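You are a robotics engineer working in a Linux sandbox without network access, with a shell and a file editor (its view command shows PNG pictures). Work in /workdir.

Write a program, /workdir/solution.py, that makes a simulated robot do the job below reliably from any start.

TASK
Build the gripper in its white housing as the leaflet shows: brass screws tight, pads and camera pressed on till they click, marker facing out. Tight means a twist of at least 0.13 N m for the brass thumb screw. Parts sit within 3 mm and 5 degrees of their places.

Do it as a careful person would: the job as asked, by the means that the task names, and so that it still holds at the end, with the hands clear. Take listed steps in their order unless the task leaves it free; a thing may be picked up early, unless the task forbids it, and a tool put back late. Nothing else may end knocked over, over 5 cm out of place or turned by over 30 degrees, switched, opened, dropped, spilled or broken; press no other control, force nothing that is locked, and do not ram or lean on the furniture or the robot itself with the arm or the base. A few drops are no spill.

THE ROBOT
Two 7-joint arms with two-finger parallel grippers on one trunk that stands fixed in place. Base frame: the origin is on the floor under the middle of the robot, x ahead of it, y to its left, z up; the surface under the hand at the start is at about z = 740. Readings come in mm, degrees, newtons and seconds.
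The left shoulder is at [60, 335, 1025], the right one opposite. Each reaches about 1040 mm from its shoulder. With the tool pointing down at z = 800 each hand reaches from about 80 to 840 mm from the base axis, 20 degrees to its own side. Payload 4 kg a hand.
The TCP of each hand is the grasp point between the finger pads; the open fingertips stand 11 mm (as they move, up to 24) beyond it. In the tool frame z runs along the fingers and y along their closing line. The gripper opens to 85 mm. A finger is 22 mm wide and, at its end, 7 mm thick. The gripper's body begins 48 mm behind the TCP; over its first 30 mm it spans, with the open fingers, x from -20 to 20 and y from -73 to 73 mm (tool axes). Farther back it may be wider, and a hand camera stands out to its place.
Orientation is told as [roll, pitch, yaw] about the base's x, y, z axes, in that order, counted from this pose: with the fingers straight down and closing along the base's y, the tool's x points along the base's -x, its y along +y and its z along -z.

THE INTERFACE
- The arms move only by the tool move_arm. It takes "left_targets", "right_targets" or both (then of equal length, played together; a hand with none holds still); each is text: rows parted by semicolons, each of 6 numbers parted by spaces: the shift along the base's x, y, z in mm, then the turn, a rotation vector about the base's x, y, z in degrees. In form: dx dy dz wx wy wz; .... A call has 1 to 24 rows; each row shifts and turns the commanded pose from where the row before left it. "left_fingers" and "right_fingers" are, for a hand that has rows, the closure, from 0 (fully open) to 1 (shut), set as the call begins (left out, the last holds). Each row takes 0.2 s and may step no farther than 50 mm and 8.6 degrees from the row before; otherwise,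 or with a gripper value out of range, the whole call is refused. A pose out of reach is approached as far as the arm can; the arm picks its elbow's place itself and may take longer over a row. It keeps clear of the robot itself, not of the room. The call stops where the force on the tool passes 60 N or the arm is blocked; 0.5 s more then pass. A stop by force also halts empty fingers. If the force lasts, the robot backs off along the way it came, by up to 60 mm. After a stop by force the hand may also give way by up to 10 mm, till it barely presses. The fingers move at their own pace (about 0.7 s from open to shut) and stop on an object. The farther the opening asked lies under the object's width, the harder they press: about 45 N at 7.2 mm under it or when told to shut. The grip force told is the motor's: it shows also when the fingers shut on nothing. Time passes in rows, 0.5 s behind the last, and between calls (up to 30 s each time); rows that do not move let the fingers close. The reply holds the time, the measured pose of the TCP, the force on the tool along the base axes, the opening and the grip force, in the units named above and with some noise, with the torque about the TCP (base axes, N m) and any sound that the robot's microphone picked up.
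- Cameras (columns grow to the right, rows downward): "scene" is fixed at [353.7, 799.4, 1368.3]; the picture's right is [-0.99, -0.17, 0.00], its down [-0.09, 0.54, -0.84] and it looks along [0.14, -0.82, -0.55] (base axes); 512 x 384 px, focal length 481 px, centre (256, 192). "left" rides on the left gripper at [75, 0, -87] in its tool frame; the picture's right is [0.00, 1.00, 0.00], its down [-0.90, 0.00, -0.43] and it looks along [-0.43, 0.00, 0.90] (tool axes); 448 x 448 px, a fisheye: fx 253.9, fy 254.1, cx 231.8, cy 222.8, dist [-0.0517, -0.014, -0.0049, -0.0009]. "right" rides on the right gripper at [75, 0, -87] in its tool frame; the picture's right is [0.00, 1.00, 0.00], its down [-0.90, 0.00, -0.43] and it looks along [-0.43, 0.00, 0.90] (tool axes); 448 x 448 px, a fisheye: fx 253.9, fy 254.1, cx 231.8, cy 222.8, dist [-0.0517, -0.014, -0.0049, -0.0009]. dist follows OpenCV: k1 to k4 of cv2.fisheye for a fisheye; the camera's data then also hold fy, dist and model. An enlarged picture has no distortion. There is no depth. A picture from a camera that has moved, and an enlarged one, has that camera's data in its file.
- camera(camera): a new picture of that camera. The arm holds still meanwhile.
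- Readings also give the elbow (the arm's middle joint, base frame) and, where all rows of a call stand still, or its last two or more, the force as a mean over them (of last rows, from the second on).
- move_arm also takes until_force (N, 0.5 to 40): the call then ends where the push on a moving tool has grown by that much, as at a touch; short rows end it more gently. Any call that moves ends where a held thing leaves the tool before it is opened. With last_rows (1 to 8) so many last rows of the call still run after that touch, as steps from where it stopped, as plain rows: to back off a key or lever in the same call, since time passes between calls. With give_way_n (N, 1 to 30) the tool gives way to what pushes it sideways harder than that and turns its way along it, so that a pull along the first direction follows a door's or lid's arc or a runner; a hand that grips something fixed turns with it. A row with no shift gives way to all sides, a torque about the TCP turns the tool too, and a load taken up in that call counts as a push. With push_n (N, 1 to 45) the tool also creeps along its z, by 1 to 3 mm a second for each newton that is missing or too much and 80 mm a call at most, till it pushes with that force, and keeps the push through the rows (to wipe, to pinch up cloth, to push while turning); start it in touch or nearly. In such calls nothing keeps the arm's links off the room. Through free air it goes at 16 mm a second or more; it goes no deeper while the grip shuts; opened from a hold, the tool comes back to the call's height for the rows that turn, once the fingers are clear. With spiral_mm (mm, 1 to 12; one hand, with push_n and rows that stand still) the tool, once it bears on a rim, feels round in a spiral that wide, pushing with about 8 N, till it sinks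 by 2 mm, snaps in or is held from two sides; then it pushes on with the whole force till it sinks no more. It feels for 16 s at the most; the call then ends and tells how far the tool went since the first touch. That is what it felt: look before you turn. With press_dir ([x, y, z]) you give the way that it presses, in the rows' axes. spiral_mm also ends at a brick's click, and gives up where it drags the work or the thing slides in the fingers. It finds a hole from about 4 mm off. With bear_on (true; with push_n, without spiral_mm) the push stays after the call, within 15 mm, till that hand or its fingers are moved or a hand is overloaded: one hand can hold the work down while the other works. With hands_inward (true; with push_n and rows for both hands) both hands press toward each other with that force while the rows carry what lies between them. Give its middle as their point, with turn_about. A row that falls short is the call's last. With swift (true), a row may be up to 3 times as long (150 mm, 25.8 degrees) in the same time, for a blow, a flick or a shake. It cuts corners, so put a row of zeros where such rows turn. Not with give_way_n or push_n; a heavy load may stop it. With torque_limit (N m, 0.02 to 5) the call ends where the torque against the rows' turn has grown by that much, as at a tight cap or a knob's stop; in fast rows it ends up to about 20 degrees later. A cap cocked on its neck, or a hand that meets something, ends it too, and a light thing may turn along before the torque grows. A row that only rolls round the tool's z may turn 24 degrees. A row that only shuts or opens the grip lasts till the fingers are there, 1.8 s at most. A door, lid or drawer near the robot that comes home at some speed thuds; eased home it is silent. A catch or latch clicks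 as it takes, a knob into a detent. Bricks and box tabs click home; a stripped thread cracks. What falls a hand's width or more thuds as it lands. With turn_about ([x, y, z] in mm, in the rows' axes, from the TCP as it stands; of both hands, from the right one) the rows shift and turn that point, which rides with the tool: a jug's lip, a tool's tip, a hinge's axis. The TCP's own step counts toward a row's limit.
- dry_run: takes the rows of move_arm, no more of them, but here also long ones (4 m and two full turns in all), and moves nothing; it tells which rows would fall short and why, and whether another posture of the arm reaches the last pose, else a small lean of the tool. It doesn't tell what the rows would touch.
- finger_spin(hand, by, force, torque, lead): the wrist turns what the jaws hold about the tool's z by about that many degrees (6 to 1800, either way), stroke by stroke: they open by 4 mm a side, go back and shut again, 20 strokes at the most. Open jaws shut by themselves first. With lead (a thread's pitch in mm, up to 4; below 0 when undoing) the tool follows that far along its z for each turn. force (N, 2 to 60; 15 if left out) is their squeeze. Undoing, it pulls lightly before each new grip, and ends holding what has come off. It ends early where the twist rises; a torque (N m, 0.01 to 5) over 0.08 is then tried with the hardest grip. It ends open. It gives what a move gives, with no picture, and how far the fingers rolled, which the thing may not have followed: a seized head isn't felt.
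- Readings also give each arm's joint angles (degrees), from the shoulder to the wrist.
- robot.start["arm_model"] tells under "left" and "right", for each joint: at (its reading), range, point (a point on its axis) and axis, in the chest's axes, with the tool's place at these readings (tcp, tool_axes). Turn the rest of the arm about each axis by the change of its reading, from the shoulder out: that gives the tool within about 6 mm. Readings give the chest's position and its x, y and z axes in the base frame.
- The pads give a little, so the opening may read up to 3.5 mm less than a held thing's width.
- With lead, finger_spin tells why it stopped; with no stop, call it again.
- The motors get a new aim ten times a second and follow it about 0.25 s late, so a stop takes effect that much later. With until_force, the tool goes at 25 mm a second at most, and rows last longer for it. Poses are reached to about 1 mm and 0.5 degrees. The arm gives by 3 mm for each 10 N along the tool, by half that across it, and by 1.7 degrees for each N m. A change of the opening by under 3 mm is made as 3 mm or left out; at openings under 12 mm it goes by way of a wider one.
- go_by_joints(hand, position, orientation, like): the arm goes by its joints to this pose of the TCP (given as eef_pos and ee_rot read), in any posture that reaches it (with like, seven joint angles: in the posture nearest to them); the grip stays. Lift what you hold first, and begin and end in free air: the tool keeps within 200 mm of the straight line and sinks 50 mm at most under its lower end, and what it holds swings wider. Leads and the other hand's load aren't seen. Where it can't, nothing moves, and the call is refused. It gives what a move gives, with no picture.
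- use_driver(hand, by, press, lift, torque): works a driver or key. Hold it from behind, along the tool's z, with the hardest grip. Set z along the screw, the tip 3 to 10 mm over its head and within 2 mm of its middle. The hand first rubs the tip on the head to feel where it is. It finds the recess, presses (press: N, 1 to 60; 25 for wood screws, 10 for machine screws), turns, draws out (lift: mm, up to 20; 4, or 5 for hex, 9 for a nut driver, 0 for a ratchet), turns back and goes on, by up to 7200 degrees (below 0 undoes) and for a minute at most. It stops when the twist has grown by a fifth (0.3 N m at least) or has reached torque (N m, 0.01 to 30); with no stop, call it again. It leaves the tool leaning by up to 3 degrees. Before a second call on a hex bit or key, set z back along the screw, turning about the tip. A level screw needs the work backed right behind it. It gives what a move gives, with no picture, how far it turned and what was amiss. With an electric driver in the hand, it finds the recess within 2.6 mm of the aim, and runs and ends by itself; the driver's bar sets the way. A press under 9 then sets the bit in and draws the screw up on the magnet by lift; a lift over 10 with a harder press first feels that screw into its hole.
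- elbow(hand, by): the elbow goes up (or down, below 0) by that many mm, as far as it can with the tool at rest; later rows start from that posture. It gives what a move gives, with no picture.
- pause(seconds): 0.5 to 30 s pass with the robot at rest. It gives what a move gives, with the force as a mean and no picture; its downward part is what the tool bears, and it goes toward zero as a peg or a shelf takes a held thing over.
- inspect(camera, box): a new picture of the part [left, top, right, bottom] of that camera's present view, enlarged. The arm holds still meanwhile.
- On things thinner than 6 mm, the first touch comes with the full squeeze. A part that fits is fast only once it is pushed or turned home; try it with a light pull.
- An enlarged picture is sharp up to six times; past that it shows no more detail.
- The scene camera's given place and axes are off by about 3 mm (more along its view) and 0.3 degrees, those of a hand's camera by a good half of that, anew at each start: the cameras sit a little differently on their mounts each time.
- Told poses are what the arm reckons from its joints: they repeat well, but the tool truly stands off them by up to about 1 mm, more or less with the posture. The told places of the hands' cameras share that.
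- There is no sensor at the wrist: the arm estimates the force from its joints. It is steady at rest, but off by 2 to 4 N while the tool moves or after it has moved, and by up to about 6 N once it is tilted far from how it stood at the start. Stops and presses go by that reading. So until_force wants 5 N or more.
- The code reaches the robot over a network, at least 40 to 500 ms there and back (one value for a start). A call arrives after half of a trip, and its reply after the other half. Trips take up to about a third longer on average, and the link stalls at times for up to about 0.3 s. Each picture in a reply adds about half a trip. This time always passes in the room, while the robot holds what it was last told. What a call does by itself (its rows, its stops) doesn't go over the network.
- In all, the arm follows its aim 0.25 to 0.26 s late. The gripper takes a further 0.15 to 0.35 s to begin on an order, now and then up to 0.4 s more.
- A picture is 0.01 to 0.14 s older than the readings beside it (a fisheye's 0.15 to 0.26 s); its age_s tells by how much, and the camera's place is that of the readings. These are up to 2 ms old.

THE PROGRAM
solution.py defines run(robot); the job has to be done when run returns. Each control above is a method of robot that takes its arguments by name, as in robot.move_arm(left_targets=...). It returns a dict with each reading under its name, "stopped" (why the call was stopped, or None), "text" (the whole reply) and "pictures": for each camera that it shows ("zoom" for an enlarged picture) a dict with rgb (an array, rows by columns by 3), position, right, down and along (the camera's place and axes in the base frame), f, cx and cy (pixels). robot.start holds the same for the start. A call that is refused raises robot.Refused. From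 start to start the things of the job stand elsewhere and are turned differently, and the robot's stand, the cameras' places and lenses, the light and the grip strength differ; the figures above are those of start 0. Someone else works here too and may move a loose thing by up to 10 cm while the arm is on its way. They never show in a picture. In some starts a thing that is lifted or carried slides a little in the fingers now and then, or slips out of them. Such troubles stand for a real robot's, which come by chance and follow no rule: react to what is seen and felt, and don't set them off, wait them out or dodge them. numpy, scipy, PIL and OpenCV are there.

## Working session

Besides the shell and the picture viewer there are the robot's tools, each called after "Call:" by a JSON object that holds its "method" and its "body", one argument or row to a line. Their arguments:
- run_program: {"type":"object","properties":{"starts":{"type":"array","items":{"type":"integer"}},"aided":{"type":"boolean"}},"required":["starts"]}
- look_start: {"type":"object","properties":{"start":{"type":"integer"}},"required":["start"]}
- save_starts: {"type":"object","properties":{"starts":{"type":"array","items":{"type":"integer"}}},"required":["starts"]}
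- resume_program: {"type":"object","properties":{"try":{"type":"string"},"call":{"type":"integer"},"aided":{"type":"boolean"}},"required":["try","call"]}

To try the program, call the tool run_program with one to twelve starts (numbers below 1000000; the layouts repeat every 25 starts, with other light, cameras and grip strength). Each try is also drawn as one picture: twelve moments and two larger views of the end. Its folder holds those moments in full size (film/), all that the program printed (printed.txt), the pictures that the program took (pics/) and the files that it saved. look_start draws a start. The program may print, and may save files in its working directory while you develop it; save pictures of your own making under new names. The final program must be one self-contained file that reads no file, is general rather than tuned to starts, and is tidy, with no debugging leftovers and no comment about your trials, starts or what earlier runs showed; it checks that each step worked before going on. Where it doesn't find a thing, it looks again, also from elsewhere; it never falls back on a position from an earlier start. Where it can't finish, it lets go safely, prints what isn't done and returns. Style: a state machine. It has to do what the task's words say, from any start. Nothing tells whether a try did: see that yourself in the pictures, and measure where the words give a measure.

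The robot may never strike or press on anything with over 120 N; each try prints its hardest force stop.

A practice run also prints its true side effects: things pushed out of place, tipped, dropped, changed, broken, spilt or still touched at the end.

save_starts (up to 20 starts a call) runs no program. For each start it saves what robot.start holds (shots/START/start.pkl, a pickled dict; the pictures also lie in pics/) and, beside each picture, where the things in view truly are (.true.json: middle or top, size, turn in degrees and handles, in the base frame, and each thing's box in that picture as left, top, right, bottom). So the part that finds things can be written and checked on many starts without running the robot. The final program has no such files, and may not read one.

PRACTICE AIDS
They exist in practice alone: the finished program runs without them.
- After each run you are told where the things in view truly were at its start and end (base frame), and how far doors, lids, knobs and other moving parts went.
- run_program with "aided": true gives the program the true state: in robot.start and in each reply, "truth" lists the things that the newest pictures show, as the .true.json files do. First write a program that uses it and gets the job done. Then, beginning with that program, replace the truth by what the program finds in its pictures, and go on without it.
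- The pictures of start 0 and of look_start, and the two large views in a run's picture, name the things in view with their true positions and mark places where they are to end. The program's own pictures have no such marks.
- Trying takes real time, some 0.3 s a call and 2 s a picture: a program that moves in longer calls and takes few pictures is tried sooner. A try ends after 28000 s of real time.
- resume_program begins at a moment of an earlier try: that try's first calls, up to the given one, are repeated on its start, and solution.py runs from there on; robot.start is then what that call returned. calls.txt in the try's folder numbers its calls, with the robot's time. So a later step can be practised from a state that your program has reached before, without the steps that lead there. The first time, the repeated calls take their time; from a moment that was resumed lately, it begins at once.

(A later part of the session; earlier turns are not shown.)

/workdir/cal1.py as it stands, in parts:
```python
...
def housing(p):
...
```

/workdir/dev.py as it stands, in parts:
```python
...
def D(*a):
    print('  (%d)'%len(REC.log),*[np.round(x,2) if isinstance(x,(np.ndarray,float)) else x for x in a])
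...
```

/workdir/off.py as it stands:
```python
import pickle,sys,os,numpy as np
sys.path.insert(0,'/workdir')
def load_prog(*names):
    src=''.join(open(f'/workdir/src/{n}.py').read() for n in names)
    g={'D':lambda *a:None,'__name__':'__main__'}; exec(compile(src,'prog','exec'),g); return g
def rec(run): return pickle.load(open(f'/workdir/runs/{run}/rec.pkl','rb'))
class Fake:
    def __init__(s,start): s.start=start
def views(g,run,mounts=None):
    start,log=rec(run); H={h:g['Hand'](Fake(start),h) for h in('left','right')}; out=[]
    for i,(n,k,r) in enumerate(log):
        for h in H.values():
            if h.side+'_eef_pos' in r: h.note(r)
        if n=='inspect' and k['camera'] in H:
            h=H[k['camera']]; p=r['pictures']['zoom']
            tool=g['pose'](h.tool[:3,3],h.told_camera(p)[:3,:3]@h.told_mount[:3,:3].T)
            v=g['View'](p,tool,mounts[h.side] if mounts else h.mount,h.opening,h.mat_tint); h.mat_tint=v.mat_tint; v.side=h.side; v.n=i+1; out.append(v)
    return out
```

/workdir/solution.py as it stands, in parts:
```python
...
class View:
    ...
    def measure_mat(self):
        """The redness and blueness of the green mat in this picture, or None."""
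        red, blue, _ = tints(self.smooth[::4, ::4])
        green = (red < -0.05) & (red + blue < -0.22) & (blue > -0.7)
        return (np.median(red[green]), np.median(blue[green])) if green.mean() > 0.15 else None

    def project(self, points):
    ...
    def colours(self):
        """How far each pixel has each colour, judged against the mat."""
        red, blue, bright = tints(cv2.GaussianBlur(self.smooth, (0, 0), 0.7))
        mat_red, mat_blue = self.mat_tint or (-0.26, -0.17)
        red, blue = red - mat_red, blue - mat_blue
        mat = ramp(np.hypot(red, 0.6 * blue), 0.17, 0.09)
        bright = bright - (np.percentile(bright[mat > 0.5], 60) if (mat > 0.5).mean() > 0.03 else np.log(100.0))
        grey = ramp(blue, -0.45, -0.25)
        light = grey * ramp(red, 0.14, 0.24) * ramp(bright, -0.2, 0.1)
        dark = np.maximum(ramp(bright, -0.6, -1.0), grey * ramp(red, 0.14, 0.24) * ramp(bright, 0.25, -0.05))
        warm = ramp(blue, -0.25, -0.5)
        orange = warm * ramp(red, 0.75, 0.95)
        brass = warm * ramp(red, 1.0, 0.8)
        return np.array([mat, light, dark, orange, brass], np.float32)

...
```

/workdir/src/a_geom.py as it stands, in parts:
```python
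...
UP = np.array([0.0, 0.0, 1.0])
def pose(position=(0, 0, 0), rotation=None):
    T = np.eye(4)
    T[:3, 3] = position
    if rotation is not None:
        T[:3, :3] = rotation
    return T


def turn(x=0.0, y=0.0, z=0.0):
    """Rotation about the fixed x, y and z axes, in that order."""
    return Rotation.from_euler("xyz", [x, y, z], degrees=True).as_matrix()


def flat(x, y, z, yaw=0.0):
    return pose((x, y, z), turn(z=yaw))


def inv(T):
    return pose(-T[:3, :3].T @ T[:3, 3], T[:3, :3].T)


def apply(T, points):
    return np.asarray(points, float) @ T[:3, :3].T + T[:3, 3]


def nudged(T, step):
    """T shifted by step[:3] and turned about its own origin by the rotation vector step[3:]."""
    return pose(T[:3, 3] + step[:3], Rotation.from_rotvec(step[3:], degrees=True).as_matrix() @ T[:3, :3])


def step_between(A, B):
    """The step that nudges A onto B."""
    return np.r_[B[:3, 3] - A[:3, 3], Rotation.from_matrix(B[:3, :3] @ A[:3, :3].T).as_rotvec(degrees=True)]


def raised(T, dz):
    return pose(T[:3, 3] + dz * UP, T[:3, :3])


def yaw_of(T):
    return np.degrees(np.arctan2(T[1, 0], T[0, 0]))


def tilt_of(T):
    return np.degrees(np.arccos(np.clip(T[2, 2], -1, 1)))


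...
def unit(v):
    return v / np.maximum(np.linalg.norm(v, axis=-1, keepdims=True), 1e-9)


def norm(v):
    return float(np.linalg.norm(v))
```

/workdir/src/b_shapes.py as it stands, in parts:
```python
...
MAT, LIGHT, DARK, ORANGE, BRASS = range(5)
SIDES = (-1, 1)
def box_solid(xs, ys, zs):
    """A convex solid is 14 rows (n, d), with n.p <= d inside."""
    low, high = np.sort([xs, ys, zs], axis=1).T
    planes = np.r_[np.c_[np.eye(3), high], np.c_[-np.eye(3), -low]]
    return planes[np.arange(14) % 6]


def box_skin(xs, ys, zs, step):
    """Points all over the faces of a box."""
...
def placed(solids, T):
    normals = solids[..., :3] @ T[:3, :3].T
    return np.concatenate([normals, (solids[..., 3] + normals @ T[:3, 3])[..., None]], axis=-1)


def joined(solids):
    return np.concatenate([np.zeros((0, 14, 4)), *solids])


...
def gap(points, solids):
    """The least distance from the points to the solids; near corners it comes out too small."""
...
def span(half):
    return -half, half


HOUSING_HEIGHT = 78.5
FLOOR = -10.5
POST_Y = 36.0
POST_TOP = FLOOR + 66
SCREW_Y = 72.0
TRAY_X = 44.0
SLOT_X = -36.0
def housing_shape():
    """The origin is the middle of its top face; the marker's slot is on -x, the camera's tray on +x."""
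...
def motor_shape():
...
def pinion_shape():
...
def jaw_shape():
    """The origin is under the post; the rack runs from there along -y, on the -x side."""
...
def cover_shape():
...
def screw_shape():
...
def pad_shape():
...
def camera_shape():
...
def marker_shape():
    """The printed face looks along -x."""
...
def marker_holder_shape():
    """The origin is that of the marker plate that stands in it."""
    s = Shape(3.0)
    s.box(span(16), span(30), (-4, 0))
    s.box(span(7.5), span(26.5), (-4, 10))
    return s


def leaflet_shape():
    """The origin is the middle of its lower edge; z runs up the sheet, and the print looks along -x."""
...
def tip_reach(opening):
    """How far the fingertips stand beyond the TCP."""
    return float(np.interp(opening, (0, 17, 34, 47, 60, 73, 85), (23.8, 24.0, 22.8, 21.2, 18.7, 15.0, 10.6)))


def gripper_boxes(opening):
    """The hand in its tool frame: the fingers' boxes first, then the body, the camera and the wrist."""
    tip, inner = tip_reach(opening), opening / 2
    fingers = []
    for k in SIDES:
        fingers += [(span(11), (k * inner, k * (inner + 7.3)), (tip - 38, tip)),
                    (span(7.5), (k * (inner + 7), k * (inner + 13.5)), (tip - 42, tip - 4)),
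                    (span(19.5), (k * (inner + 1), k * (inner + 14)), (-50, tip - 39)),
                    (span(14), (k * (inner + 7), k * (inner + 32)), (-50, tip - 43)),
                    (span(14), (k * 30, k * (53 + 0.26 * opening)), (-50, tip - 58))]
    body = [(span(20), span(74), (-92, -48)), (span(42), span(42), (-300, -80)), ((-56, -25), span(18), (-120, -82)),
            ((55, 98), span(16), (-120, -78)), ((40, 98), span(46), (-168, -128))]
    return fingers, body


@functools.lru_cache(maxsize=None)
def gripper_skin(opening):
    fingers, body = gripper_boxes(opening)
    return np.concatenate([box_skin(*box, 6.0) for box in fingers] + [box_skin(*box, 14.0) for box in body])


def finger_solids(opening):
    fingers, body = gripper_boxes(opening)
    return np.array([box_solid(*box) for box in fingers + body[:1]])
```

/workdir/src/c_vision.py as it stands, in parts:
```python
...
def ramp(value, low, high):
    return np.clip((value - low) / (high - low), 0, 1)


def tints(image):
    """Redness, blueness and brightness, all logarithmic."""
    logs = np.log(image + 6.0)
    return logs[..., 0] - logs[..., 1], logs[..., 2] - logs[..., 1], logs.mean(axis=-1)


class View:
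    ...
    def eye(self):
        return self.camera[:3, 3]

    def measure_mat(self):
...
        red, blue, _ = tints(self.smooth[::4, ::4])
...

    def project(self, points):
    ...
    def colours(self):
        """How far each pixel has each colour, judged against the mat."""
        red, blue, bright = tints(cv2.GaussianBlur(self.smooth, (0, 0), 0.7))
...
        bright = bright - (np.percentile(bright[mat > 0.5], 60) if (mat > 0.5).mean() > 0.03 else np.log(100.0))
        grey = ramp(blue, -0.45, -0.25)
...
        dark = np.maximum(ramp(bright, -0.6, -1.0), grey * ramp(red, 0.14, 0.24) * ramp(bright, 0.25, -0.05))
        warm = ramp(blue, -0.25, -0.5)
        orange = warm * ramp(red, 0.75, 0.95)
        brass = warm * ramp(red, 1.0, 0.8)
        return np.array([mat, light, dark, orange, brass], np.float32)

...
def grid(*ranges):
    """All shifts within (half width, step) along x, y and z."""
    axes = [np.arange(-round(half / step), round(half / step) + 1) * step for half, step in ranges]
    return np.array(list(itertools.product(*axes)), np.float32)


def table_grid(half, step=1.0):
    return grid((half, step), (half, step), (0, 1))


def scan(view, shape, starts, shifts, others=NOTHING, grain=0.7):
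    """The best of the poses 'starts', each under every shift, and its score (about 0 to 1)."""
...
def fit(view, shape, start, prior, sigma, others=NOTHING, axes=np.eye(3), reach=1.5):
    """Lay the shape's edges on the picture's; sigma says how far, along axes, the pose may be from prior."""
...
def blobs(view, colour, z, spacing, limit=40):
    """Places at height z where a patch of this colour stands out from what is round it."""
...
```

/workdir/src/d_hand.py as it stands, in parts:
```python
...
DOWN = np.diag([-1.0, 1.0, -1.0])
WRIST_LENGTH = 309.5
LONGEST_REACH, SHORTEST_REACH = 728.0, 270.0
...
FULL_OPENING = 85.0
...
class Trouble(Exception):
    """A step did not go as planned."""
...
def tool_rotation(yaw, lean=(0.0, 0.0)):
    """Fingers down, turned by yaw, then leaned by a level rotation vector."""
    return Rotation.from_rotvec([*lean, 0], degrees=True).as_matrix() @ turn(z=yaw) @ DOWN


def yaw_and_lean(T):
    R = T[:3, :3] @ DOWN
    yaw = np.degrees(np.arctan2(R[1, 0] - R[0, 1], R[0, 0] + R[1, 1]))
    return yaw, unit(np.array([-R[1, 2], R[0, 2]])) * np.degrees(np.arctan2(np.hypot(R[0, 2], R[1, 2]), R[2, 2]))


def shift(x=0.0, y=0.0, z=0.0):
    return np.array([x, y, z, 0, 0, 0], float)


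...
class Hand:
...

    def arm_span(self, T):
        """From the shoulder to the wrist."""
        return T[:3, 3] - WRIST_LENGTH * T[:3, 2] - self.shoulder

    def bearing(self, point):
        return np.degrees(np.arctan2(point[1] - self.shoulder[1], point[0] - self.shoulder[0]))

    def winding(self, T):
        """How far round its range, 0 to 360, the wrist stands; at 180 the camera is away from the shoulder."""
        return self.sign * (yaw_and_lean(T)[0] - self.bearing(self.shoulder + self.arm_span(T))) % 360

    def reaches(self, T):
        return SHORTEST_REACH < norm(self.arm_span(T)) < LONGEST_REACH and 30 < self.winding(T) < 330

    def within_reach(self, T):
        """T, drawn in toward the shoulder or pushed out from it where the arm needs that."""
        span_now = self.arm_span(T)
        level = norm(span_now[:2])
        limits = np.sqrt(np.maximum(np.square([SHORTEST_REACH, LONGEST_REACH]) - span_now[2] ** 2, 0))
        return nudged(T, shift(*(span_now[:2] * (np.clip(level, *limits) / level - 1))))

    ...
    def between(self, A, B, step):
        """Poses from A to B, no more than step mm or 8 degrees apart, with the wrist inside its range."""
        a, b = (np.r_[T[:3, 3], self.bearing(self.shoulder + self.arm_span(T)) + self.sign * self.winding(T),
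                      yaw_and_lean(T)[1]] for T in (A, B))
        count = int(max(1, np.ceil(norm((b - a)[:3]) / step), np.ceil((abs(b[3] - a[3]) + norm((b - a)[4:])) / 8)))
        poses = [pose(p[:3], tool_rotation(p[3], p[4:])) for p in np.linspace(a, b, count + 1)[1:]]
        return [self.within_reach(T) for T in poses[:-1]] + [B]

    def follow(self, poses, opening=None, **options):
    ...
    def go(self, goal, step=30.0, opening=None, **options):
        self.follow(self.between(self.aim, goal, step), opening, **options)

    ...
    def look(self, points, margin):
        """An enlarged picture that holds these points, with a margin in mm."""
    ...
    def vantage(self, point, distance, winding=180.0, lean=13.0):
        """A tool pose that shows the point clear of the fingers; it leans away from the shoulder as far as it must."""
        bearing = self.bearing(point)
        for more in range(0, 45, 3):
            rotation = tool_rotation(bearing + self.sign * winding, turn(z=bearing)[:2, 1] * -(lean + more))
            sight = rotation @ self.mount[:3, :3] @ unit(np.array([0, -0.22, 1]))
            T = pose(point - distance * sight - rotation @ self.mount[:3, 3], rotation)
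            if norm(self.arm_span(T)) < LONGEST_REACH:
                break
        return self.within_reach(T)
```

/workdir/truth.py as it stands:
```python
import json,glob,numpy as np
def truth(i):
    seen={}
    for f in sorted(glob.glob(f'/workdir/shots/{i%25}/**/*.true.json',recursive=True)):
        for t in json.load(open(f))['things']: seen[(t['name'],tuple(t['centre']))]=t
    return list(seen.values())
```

View /workdir/my/m1.png

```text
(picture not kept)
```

```bash
cd /workdir && python3 - <<'E'
import re
p='src/c_vision.py'; s=open(p).read()
s=s.replace('''        """The redness and blueness of the green mat in this picture, or None."""
        red, blue, _ = tints(self.smooth[::4, ::4])
        green = (red < -0.05) & (red + blue < -0.22) & (blue > -0.7)
        return (np.median(red[green]), np.median(blue[green])) if green.mean() > 0.15 else None
''','''        """The redness and blueness of the green mat, which is the least red of the large areas in sight."""
        red, blue, _ = tints(self.smooth[::4, ::4])
        green = np.abs(red - np.percentile(red, 12)) < 0.04
        return np.median(red[green]), np.median(blue[green])
''')
s=s.replace('''        mat_red, mat_blue = self.mat_tint or (-0.26, -0.17)
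        red, blue = red - mat_red, blue - mat_blue
        mat = ramp(np.hypot(red, 0.6 * blue), 0.17, 0.09)
''','''        red, blue = red - self.mat_tint[0], blue - self.mat_tint[1]
        glare = ramp(self.smooth[..., 1], 215, 240) * ramp(self.smooth[..., 2], 150, 200)
        mat = ramp(np.hypot(red, 0.6 * blue), 0.17, 0.09) * (1 - glare)
''')
s=s.replace("light = grey * ramp(red, 0.14, 0.24) * ramp(bright, -0.2, 0.1)","light = np.maximum(glare, grey * ramp(red, 0.12, 0.2) * ramp(bright, -0.2, 0.1))")
open(p,'w').write(s)
E
cat > src/e_world.py <<'E'
# ----------------------------------------------------------------------------------------------
# The parts of the kit, how they are gripped and where they go.
# ----------------------------------------------------------------------------------------------

@dataclass(frozen=True, eq=False)
class Kind:
    name: str
    shape: Shape
    period: float           # it looks the same after this turn about its z; 0 if it is round
    ways: tuple             # (yaw of the tool, width) for each way to grip it
    grip_z: float           # the middle of the grip
    tip_z: float            # the fingertips stay above this
    seats: tuple            # (x, y, z, yaw) in the housing's frame
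    mouth: float            # the height of its origin, in the housing's frame, when it begins to go in
    stand: float = 0.0      # how high above the mat it is laid out
    slides: tuple = (0,)    # how far from its middle it may be gripped
    lean: float = 35.0      # how far the tool may lean about the closing line

    @property
    def height(self):
        return self.shape.skin[:, 2].max()

    def alike(self, T):
        """All poses that show the part as T does."""
        return [T @ flat(0, 0, 0, yaw) for yaw in np.arange(0, 360, self.period or 15)]


def all_round(width):
    return tuple((yaw, width) for yaw in range(0, 360, 15))


def across_y(width):
    return (0, width), (180, width)


def across_x(width):
    return (90, width), (270, width)


MOTOR = Kind("motor", motor_shape(), 90, across_x(8) + across_y(8), 43, 34.5, ((0, 0, FLOOR - 32, 0),), FLOOR, lean=28)
PINION = Kind("pinion", pinion_shape(), 30, all_round(16), 17, 12, ((0, 0, FLOOR, 0),), 6.5, lean=28)
JAW = Kind("jaw", jaw_shape(), 360, across_y(8), 54, 42, ((0, POST_Y, FLOOR, 0), (0, -POST_Y, FLOOR, 180)), 0)
COVER = Kind("cover", cover_shape(), 180, across_x(58), 3, 0.4, ((0, 0, 0, 0),), POST_TOP, stand=12,
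             slides=(0, -20, 20, -65, 65), lean=14)
SCREW = Kind("screw", screw_shape(), 0, all_round(18), 21, 14, ((0, SCREW_Y, 0, 0), (0, -SCREW_Y, 0, 0)), 5, lean=28)
PAD = Kind("pad", pad_shape(), 180, across_x(22.5) + across_y(14.5), 15, 7,
           ((0, POST_Y, POST_TOP - 18, 0), (0, -POST_Y, POST_TOP - 18, 0)), POST_TOP)
CAMERA = Kind("camera", camera_shape(), 180, across_y(42), 19, 12, ((TRAY_X, 0, -17, 0),), -8)
MARKER = Kind("marker plate", marker_shape(), 360, across_x(8), 55, 48, ((SLOT_X, 0, -40, 0),), -24, stand=4, lean=21)
ORDER = (MOTOR, PINION, JAW, JAW, COVER, SCREW, SCREW, PAD, PAD, CAMERA, MARKER)
HOUSING, LEAFLET, MARKER_HOLDER = housing_shape(), leaflet_shape(), marker_holder_shape()


@dataclass(eq=False)
class Part:
    kind: Kind
    pose: np.ndarray            # in the base frame while it is loose
    seat: np.ndarray = None     # in the housing's frame once it is in
    fast: bool = False          # seated, and tightened or pressed home where it needs that


@dataclass
class Plan:
    hand: Hand
    grip: np.ndarray            # the tool's pose in the part's frame
    width: float
    seat: np.ndarray            # where the part goes, in the housing's frame
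    cost: float = 0.0

    @property
    def open_to_take(self):
        return min(self.width + 14, FULL_OPENING)

    @property
    def open_to_leave(self):
        return self.width + 7


def grips(kind):
    """(tool pose in the part's frame, width, cost) for every way of holding the part."""
    for (yaw, width), slide, lean in itertools.product(kind.ways, kind.slides, np.arange(-35, 36, 3.5)):
        if abs(lean) <= kind.lean:
            rotation = turn(z=yaw) @ turn(y=lean) @ DOWN
            angle = np.radians(abs(lean))
            beyond = (kind.grip_z - kind.tip_z - 11 * np.sin(angle)) / np.cos(angle)
            middle = turn(z=yaw) @ (slide, 0, kind.grip_z)
            yield (pose(middle + (beyond - tip_reach(width)) * rotation[:, 2], rotation), width,
                   abs(lean) / 7 + (lean / 14) ** 2 + abs(slide) / 15)


class World:
    """What is known of the things on the table."""

    def __init__(self):
        self.parts, self.fixtures = [], []

    def where(self, part, hand):
        return part.pose if part.seat is None else hand.housing @ part.seat

    def solids(self, hand, without=()):
        things = [(HOUSING, hand.housing), *self.fixtures]
        things += [(part.kind.shape, self.where(part, hand)) for part in self.parts if part not in without]
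        return joined(placed(shape.solids, T) for shape, T in things)

    def loose(self, kind):
        return [part for part in self.parts if part.kind is kind and part.seat is None]

    def seated(self, kind):
        return [part for part in self.parts if part.kind is kind and part.seat is not None]

    def free_seats(self, kind):
        seats = [flat(*seat) for seat in kind.seats]
        return [T for T in seats if all(norm(T[:2, 3] - part.seat[:2, 3]) > 20 for part in self.seated(kind))]

    @staticmethod
    def room(solids, T, opening, heights=(0, 20, 50)):
        """How clear the hand stays on its way straight down to T."""
        skin = apply(T, gripper_skin(round(opening)))
        return min(gap(skin + height * UP, solids) for height in heights)

    def plan(self, part, hands, seats):
        """The cheapest way to take the part to one of the seats without a change of grip, or None."""
        kind, candidates = part.kind, []
        for hand, (index, (grip, width, cost)) in itertools.product(hands, enumerate(grips(kind))):
            take = part.pose @ grip
            if not (hand.reaches(take) and hand.reaches(raised(take, 45))):
                continue
            for seat in seats:
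                leave = hand.housing @ seat @ grip
                above = raised(leave, max(kind.mouth - seat[2, 3], 0) + 25)
                if hand.reaches(leave) and hand.reaches(above):
                    strain = sum(max(norm(hand.arm_span(T)) - 690, 0) / 25 + (abs(hand.winding(T) - 180) / 120) ** 2
                                 for T in (take, above))
                    candidates.append((index, Plan(hand, grip, width, seat, cost + strain)))
        solids = {hand: self.solids(hand, without=[part]) for hand in hands}
        best, room_to_take = None, {}
        for index, plan in sorted(candidates, key=lambda candidate: candidate[1].cost):
            if best and plan.cost >= best.cost:
                break
            key = plan.hand, index
            if key not in room_to_take:
                room_to_take[key] = self.room(solids[plan.hand], part.pose @ plan.grip, plan.open_to_take)
            if room_to_take[key] < 1.5:
                continue
            room_to_leave = self.room(solids[plan.hand], plan.hand.housing @ plan.seat @ plan.grip, plan.open_to_leave)
            plan.cost += max(10 - room_to_take[key], 0) ** 2 / 12 + max(3 - room_to_leave, 0)
            if room_to_leave > 0.2 and (not best or plan.cost < best.cost):
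                best = plan
        return best

    def route(self, hand, goal, held=None, in_hand=None, opening=None):
        """Poses to the goal: up, across at the least height that is clear, and down."""
        solids = self.solids(hand, without=[held])
        skin = gripper_skin(round(max(hand.opening, opening or 0)))
        if held:
            skin = np.r_[skin, apply(in_hand, held.kind.shape.skin)]
        step = 25.0 if held else 45.0
        start = hand.aim
        ends = [gap(apply(T, skin), solids) for T in (start, goal)]
        if norm(step_between(start, goal)) < 15 and min(ends) > 8:
            return hand.between(start, goal, step)
        floor = hand.housing[2, 3] - HOUSING_HEIGHT + 25
        for rise in range(0, 260, 15):
            height = max(start[2, 3], goal[2, 3]) + rise
            up, over = (hand.within_reach(raised(T, height - T[2, 3])) for T in (start, goal))
            across = [apply(T, skin) for T in [up] + hand.between(up, over, 12.0)]
            if all(points[:, 2].min() > floor and gap(points, solids) > 11 for points in across):
                poses = []
                for A, B in ((start, up), (up, over), (over, goal)):
                    if norm(step_between(A, B)) > 0.01:
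                        poses += hand.between(A, B, step) + [B, B]
                return poses[:-2] or [goal]
        raise Trouble("there is no clear way to the goal")

    def travel(self, hand, goal, held=None, in_hand=None, opening=None):
        hand.follow(self.route(hand, goal, held, in_hand, opening), opening)
E
cat > src/f_calib.py <<'E'
# ----------------------------------------------------------------------------------------------
# Finding the housing, and with it how each camera truly sits on its hand.
# ----------------------------------------------------------------------------------------------

WORK_AREA = ((630, 0), (630, 170), (630, -170), (480, 0), (480, 250), (480, -250))
MAT_HEIGHT = 740.0
HOUSING_CORNERS = np.array(list(itertools.product(span(29), span(82), (0, -20))), float)


def find_housing(hand):
    """Looks down on the work area, from one place after another."""
    height = MAT_HEIGHT + HOUSING_HEIGHT
    for x, y in WORK_AREA:
        point = np.array([x, y, height])
        hand.go(hand.vantage(point, 380), 45.0)
        view = hand.look(point, 230)
        scans = [scan(view, HOUSING, [flat(*blob, yaw) for yaw in range(-20, 21, 4)], table_grid(40, 2.5), grain=2)
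                 for blob in blobs(view, LIGHT, height, 40)]
        fits = [fit(view, HOUSING, T, T, (5, 5, 5, 0.5, 0.5, 3), reach=4)
                for _, T in sorted(scans, key=lambda result: -result[0])[:4]]
        best = max(fits, key=lambda found: found.support * min(found.count, 150), default=None)
        if best and best.support > 0.78 and best.count > 120:
            return best.pose
    raise Trouble("the housing is nowhere in sight")


def calibrate(hand, housing):
    """Sets the hand's camera mount and its own reckoning of the housing, from views all round."""
    sightings = []
    for winding, lean in ((180, 13), (250, 0), (300, 22), (180, 32), (60, 22), (110, 0)):
        hand.go(hand.vantage(housing[:3, 3], 235, winding, lean), 45.0)
        view = hand.look(apply(housing, HOUSING_CORNERS), 14)
        _, T = scan(view, HOUSING, [housing], grid((10, 1), (10, 1), (0, 1)), grain=1)
        T = fit(view, HOUSING, T, T, (5, 5, 5, 1, 1, 1), reach=3).pose
        found = fit(view, HOUSING, T, T, (5, 5, 5, 1, 1, 1), reach=1)
        D('calib', found.support, found.count, found.pose[:3, 3], tilt_of(found.pose))
        if found.support > 0.7:
            sightings.append((view.tool, apply(inv(view.camera) @ found.pose, HOUSING_CORNERS)))
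    if len(sightings) < 4:
        raise Trouble(f"the {hand.side} camera does not show the housing well")

    def misses(steps):
        mount, T = nudged(hand.told_mount, steps[:6]), nudged(housing, steps[6:])
        rows = [steps[:6] / (2, 2, 2, 0.25, 0.25, 0.25), nudged(housing, steps[6:])[:2, 2] / np.radians(0.1)]
        for tool, seen in sightings:
            reckoned = apply(inv(tool @ mount) @ T, HOUSING_CORNERS)
            rows.append((reckoned[:, :2] / reckoned[:, 2:] * seen[:, 2:] - seen[:, :2]).ravel() / 0.4)
        return np.concatenate(rows)

    solution = least_squares(misses, np.zeros(12))
    hand.mount, hand.housing = nudged(hand.told_mount, solution.x[:6]), nudged(housing, solution.x[6:])
    D('mount', solution.x[:6], 'rms', 0.4 * np.sqrt(np.mean(solution.fun[8:] ** 2)), 'housing', hand.housing[:3, 3], yaw_of(hand.housing), tilt_of(hand.housing))
E
cat > src/t_truth.py <<'E'

def truth_world(world, hand):
    import os, sys; sys.path.insert(0, '/workdir')
    from truth import truth
    n = int(os.environ.get('START') or os.getcwd().split('start')[-1].split('_')[0])
    table = hand.housing[2, 3] - HOUSING_HEIGHT
    names = {'gripper motor': MOTOR, 'brass pinion': PINION, 'toothed jaw': JAW, 'gripper cover': COVER, 'marker plate': MARKER,
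             'finger pad': PAD, 'brass thumb screw': SCREW, 'wrist camera': CAMERA}
    for t in truth(n):
        k = names.get(t['name'])
        if not k: continue
        c, yaw = np.array(t['centre']), t['yaw']
        if k is JAW: c = c + turn(z=yaw) @ (27, -8.5, 0); yaw -= 90
        elif k in (COVER, CAMERA, MARKER, PAD): yaw += 90
        world.parts.append(Part(k, flat(c[0], c[1], table + k.stand, yaw)))
        if k is MARKER: world.fixtures.append((MARKER_HOLDER, world.parts[-1].pose))
    world.fixtures.append((LEAFLET, hand.housing @ pose((165, 10, -HOUSING_HEIGHT), turn(y=30))))
E
cat > t_plan.py <<'E'
import sys,os,time; sys.path.insert(0,'/workdir')
from off import *
g=load_prog('a_geom','b_shapes','c_vision','d_hand','e_world','f_calib','t_truth'); globals().update({k:v for k,v in g.items() if k[0]!='_'})
from truth import truth
for s in range(12):
    start,log=rec(f'010_start{s}'); hands=[Hand(Fake(start),h) for h in('left','right')]
    c=[t['centre'] for t in truth(s) if t['name']=='cover screw holder'][0]
    for h in hands: h.housing=flat(c[0]+30,c[1]+180,818.5)
    os.environ['START']=str(s); w=World(); truth_world(w,hands[0]); out=[]; t0=time.time()
    for k in ORDER:
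        part=w.loose(k)[0]; seats=[A for T in w.free_seats(k) for A in k.alike(T)]
        p=w.plan(part,hands,seats)
        if p: out.append('%s %s%d(%.0f)'%(k.name[:3],p.hand.side[0].upper(),round(np.linalg.norm(yaw_and_lean(p.grip)[1])),p.cost)); part.seat=p.seat
        else: out.append('%s NONE'%k.name[:3]); part.seat=seats[0]
    print(s,c[0]+30,c[1]+180,' '.join(out),'%.0fs'%(time.time()-t0))
E
python3 t_plan.py
```

```text
0 615.0 -20.0 mot R7(3) pin L0(0) jaw L4(1) jaw L0(0) cov R0(1) scr R0(0) scr NONE pad L0(0) pad NONE cam L4(1) mar R0(0) 9s
1 615.0 30.0 mot L0(1) pin L0(1) jaw R0(0) jaw L0(0) cov R0(1) scr L3(1) scr R7(1) pad L0(0) pad L0(0) cam L0(1) mar R0(0) 6s
2 615.0 -20.0 mot L0(1) pin R0(0) jaw L4(1) jaw R0(2) cov R0(1) scr R0(0) scr L4(1) pad R0(0) pad R0(0) cam L10(4) mar R0(0) 4s
3 615.0 30.0 mot L0(1) pin L4(2) jaw L7(3) jaw L7(2) cov R0(1) scr L0(0) scr R0(1) pad L0(0) pad R0(0) cam L0(1) mar R0(0) 8s
4 665.0 -120.0 mot R0(1) pin R0(0) jaw R10(3) jaw L10(4) cov R0(1) scr R7(2) scr R0(0) pad R0(0) pad R7(3) cam NONE mar R0(1) 2s
5 615.0 130.0 mot L4(2) pin L0(0) jaw L0(0) jaw L0(0) cov R7(3) scr L0(0) scr L4(1) pad L4(1) pad L0(0) cam L4(1) mar L0(1) 4s
6 615.0 30.0 mot R0(1) pin R0(0) jaw R0(0) jaw NONE cov R0(1) scr R10(2) scr R4(2) pad NONE pad R0(0) cam L0(0) mar R0(1) 4s
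7 615.0 -20.0 mot L0(1) pin R4(1) jaw L0(1) jaw R0(2) cov R0(1) scr R0(0) scr R0(0) pad L0(0) pad R0(0) cam L4(1) mar R14(5) 5s
8 615.0 30.0 mot R0(1) pin R0(0) jaw L10(3) jaw L0(0) cov R0(1) scr R0(1) scr L0(0) pad NONE pad R0(0) cam L0(0) mar R0(0) 7s
9 615.0 -20.0 mot L0(1) pin L4(1) jaw L0(0) jaw L4(1) cov R0(1) scr R0(0) scr L0(0) pad L0(0) pad L0(2) cam R7(5) mar L0(0) 3s
10 615.0 -20.0 mot L7(2) pin L0(0) jaw R0(0) jaw R0(0) cov R0(1) scr R0(0) scr L0(0) pad L4(1) pad L7(2) cam L0(2) mar R0(0) 5s
11 665.0 30.0 mot L0(1) pin L0(0) jaw L4(1) jaw L4(1) cov R4(3) scr R0(0) scr R10(3) pad L0(0) pad NONE cam L7(2) mar L0(1) 4s
```

```bash
cd /workdir && python3 - <<'E'
p='src/b_shapes.py'; s=open(p).read()
i=s.index('def gripper_boxes')
s=s[:i]+'''def finger_boxes(opening):
    """The fingers' ends in the tool frame."""
    tip, inner = tip_reach(opening), opening / 2
    return [box for k in SIDES for box in ((span(11), (k * inner, k * (inner + 7.3)), (tip - 38, tip)),
                                           (span(7.5), (k * (inner + 7), k * (inner + 13.5)), (tip - 42, tip - 4)))]


def finger_solids(opening):
    """What of the hand may stand in its own camera's way."""
    tip, inner = tip_reach(opening), opening / 2
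    links = [box for k in SIDES for box in ((span(19.5), (k * (inner + 1), k * (inner + 14)), (-50, tip - 39)),
                                            (span(14), (k * (inner + 7), k * (inner + 32)), (-50, tip - 43)))]
    return np.array([box_solid(*box) for box in finger_boxes(opening) + links + [(span(20), span(74), (-92, -48))]])


@functools.lru_cache(maxsize=None)
def gripper_skin(opening):
    """Points all over the hand: fingers, their links, the body, the camera and the wrist."""
    tip, inner = tip_reach(opening), opening / 2
    swing = np.radians(39 - 46 * opening / 85)
    knuckle, elbow = (inner + 7.5, tip - 44.5), (inner + 25.5, tip - 51)
    crank = (30.6 + 31.7 * np.cos(swing), -84 + 31.7 * np.sin(swing))
    ring = 6.5 * np.array([(np.cos(a), np.sin(a)) for a in np.radians(np.arange(0, 360, 45))])
    points = [box_skin(*box, 7.0) for box in finger_boxes(opening)]
    for a, b, half in (((13.2, -78), knuckle, 19.5), (knuckle, elbow, 14), (elbow, crank, 14), (crank, (30.6, -84), 14)):
        outline = (np.linspace(a, b, 2 + int(norm(np.subtract(a, b)) / 9))[:, None] + ring).reshape(-1, 2)
        points += [np.c_[np.full(len(outline), x), outline * (k, 1)] for x in (-half, 0, half) for k in SIDES]
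    body = [(span(20), span(40), (-80, -62)), (span(42), span(42), (-300, -78)), ((-56, -25), span(18), (-120, -82)),
            ((55, 98), span(16), (-120, -78)), ((40, 98), span(46), (-168, -128))]
    return np.concatenate(points + [box_skin(*box, 14.0) for box in body])


'''
open(p,'w').write(s)

p='src/d_hand.py'; s=open(p).read()
a=s.index('    def arm_span'); b=s.index('    def within_reach')
s=s[:a]+'''    def arm_span(self, T):
        """From the shoulder to the wrist; T may be a stack of poses, here and in the next two."""
        return T[..., :3, 3] - WRIST_LENGTH * T[..., :3, 2] - self.shoulder

    def winding(self, T):
        """How far round its range, 0 to 360, the wrist stands; at 180 the camera is away from the shoulder."""
        return self.sign * (tool_yaw(T) - bearing(self.arm_span(T))) % 360

    def strain(self, T):
        """How awkward the pose is for the arm; infinite if it is out of reach."""
        length, twist = np.linalg.norm(self.arm_span(T), axis=-1), np.abs(self.winding(T) - 180)
        return np.where((length > SHORTEST_REACH) & (length < LONGEST_REACH) & (twist < 150),
                        np.maximum(length - 690, 0) / 25 + (twist / 120) ** 2, np.inf)

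'''+s[b:]
a=s.index('def yaw_and_lean'); b=s.index('def shift')
s=s[:a]+'''def tool_yaw(T):
    return np.degrees(np.arctan2(-T[..., 1, 0] - T[..., 0, 1], T[..., 1, 1] - T[..., 0, 0]))


def tool_lean(T):
    return unit(np.array([T[1, 2], -T[0, 2]])) * (180 - tilt_of(T))


def bearing(v):
    return np.degrees(np.arctan2(v[..., 1], v[..., 0]))


'''+s[b:]
s=s.replace('''        a, b = (np.r_[T[:3, 3], self.bearing(self.shoulder + self.arm_span(T)) + self.sign * self.winding(T),
                      yaw_and_lean(T)[1]] for T in (A, B))''','''        a, b = (np.r_[T[:3, 3], bearing(self.arm_span(T)) + self.sign * self.winding(T), tool_lean(T)] for T in (A, B))''')
s=s.replace('''        bearing = self.bearing(point)
''','''        outward = bearing(point - self.shoulder)
''').replace("tool_rotation(bearing + self.sign * winding, turn(z=bearing)[:2, 1]","tool_rotation(outward + self.sign * winding, turn(z=outward)[:2, 1]")
open(p,'w').write(s)

p='src/e_world.py'; s=open(p).read()
s=s.replace("((0, 0, FLOOR - 32, 0),), FLOOR, lean=28)","((0, 0, FLOOR - 32, 0),), FLOOR,\n             lean=28)")
s=s.replace("slides: tuple = (0,) ","slides: tuple = (0, -4, 4, -7, 7) ")
s=s.replace("((0, POST_Y, POST_TOP - 18, 0), (0, -POST_Y, POST_TOP - 18, 0)), POST_TOP)","((0, POST_Y, POST_TOP - 18, 0), (0, -POST_Y, POST_TOP - 18, 0)), POST_TOP, slides=(0, -5, 5, -10, 10))")
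s=s.replace("stand=4, lean=21)","stand=4, lean=28)")
s=s.replace("    cost: float = 0.0\n","    cost: float\n    detour: float = 0.0         # how far to the side the hand comes down, to get under an overhang\n")
s=s.replace("min(self.width + 14, FULL_OPENING)","min(self.width + 11, FULL_OPENING)")
a=s.index('def grips'); b=s.index('class World')
s=s[:a]+'''@functools.lru_cache(maxsize=None)
def grips(kind):
    """Every way of holding the part: the tool's poses in the part's frame, the widths and the costs."""
    found = []
    leans = [k * lean for lean in (3.5, 7, 10.5, 14, 21, 28, 35, 45) if lean <= kind.lean for k in SIDES]
    for (yaw, width), slide, lean in itertools.product(kind.ways, kind.slides, [0] + leans):
        rotation = turn(z=yaw) @ turn(y=lean) @ DOWN
        angle = np.radians(abs(lean))
        beyond = (kind.grip_z - kind.tip_z - 11 * np.sin(angle)) / np.cos(angle)
        middle = turn(z=yaw) @ (slide, 0, kind.grip_z)
        found.append((pose(middle + (beyond - tip_reach(width)) * rotation[:, 2], rotation), width,
                      abs(lean) / 7 + (lean / 14) ** 2 + 3 * abs(slide) / max(kind.slides)))
    return tuple(np.array(column) for column in zip(*found))


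def way_out(take, detour, height):
    """Poses from the grip on a loose part, first aside between the fingers' planes and then up."""
    aside = nudged(take, shift(*(detour * unit(take[:2, 0])), 2))
    return ([aside] if detour else []) + [raised(aside, height)]


'''+s[b:]
a=s.index('    @staticmethod\n    def room'); b=s.index('    def route')
s=s[:a]+'''    def room_to_take(self, part, plan, solids):
        """How clear the hand stays on its way to the part, and the detour that this needs."""
        take, skin = part.pose @ plan.grip, gripper_skin(round(plan.open_to_take))
        at_grip = gap(apply(take, skin), solids)
        if at_grip < LEAST_ROOM:
            return at_grip, 0.0
        load, housing = apply(inv(plan.grip), part.kind.shape.skin), placed(HOUSING.solids, plan.hand.housing)
        outward = np.sign(take[:2, 0] @ (take[:2, 3] - plan.hand.housing[:2, 3]))
        for detour in outward * np.array([0, 12, 24, 40]):
            way = [way_out(take, detour, height)[-1] for height in (0, 12, 25, 40, 60, 80)]
            way.append(way_out(take, detour / 2, 0)[-1])
            room = min(gap(apply(T, skin), solids) for T in way)
            if room > min(at_grip - 0.5, 6) and all(gap(apply(T, load), housing) > 2.5 for T in way[1:-1]):
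                return min(room, at_grip), detour
        return 0.0, 0.0

    def plan(self, part, hands, seats):
        """The cheapest way to take the part to one of the seats without a change of grip, or None."""
        poses, widths, costs = grips(part.kind)
        take, above = part.pose @ poses, pose((0, 0, 1)) - np.eye(4)
        lifts = np.array([max(part.kind.mouth - seat[2, 3], 0) + 25 for seat in seats])[:, None, None, None]
        totals = []
        for hand in hands:
            leave = (hand.housing @ np.array(seats))[:, None] @ poses
            totals.append(costs + np.maximum(hand.strain(take), hand.strain(take + 45 * above))
                          + np.maximum(hand.strain(leave), hand.strain(leave + lifts * above)))
        totals = np.array(totals)
        solids = [self.solids(hand, without=[part]) for hand in hands]
        best, rooms = None, {}
        for h, s, g in zip(*np.unravel_index(np.argsort(totals, axis=None), totals.shape)):
            if totals[h, s, g] >= (best.cost if best else np.inf):
                break
            plan = Plan(hands[h], poses[g], widths[g], seats[s], totals[h, s, g])
            if (h, g) not in rooms:
                rooms[h, g] = self.room_to_take(part, plan, solids[h])
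            room, plan.detour = rooms[h, g]
            plan.cost += max(10 - room, 0) ** 2 / 10 + abs(plan.detour) / 10
            if room >= LEAST_ROOM and (not best or plan.cost < best.cost):
                skin = apply(plan.hand.housing @ plan.seat @ plan.grip, gripper_skin(round(plan.open_to_leave)))
                room = min(gap(skin + height * UP, solids[h]) for height in (0, 20, 50))
                plan.cost += max(3 - room, 0)
                if room > 0.2 and (not best or plan.cost < best.cost):
                    best = plan
        return best

'''+s[b:]
s=s.replace("HOUSING, LEAFLET, MARKER_HOLDER =","LEAST_ROOM = 1.8\nHOUSING, LEAFLET, MARKER_HOLDER =")
open(p,'w').write(s)
s=open('t_plan.py').read()
s=s.replace("'%s %s%d(%.0f)'%(k.name[:3],p.hand.side[0].upper(),round(np.linalg.norm(yaw_and_lean(p.grip)[1])),p.cost)","'%s %s%d%s(%.0f)'%(k.name[:3],p.hand.side[0].upper(),round(180-tilt_of(p.grip)),'d%d'%p.detour if p.detour else '',p.cost)")
open('t_plan.py','w').write(s)
E
python3 t_plan.py
```

```text
0 615.0 -20.0 mot R7(3) pin L0(0) jaw L4(1) jaw L0(0) cov R0(1) scr L0(0) scr L14d-12(12) pad L0(0) pad R10(6) cam L4(1) mar R0(0) 7s
1 615.0 30.0 mot L0(1) pin L0(0) jaw R0(0) jaw L0(0) cov R0(1) scr L0(0) scr R7(2) pad L0(0) pad L0(0) cam L0(1) mar R0(0) 1s
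2 615.0 -20.0 mot L0(1) pin R0(0) jaw L4(1) jaw R0(3) cov R0(1) scr R0(0) scr L3(1) pad R0(0) pad R0(0) cam R0(1) mar R0(0) 1s
3 615.0 30.0 mot L4(2) pin L7(2) jaw L10d-12(4) jaw L7(3) cov R0(1) scr L0(0) scr L0(1) pad L0(0) pad R0(0) cam L4(1) mar R0(0) 2s
4 665.0 -120.0 mot R0(1) pin R0(0) jaw L10(4) jaw R0(0) cov R0(1) scr R7(2) scr R0(0) pad R0(0) pad R7(3) cam NONE mar R0(1) 2s
5 615.0 130.0 mot L4(2) pin L0(0) jaw L0(0) jaw L0(0) cov R7(3) scr L0(0) scr L7(1) pad L0(0) pad L0(0) cam L4(1) mar L0(1) 1s
6 615.0 30.0 mot R0(1) pin R0(0) jaw R0(0) jaw NONE cov R0(1) scr R7(3) scr R4(2) pad L21d-12(11) pad R0(0) cam L0(0) mar R0(1) 3s
7 615.0 -20.0 mot L0(1) pin R4(1) jaw L0(1) jaw R0(2) cov R0(1) scr R0(0) scr R0(0) pad L0(0) pad R0(0) cam L4(1) mar L10(3) 1s
8 615.0 30.0 mot R0(1) pin R0(0) jaw L10(3) jaw L0(0) cov R0(1) scr L4(1) scr R0(0) pad R4(8) pad L0(0) cam L0(0) mar R0(0) 2s
9 615.0 -20.0 mot L0(1) pin L4(1) jaw L0(0) jaw L4(1) cov R0(1) scr R0(0) scr L0(0) pad L0(0) pad L0(2) cam R7(4) mar L0(0) 1s
10 615.0 -20.0 mot L7(2) pin L0(0) jaw R0(0) jaw R0(0) cov R0(1) scr R0(0) scr L0(0) pad L4(1) pad R0(0) cam L0(2) mar R0(0) 1s
11 665.0 30.0 mot L0(1) pin L0(0) jaw L4(1) jaw L4(1) cov R4(3) scr R0(0) scr R10(3) pad L0(0) pad R10(7) cam L7(2) mar L0(1) 2s
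```

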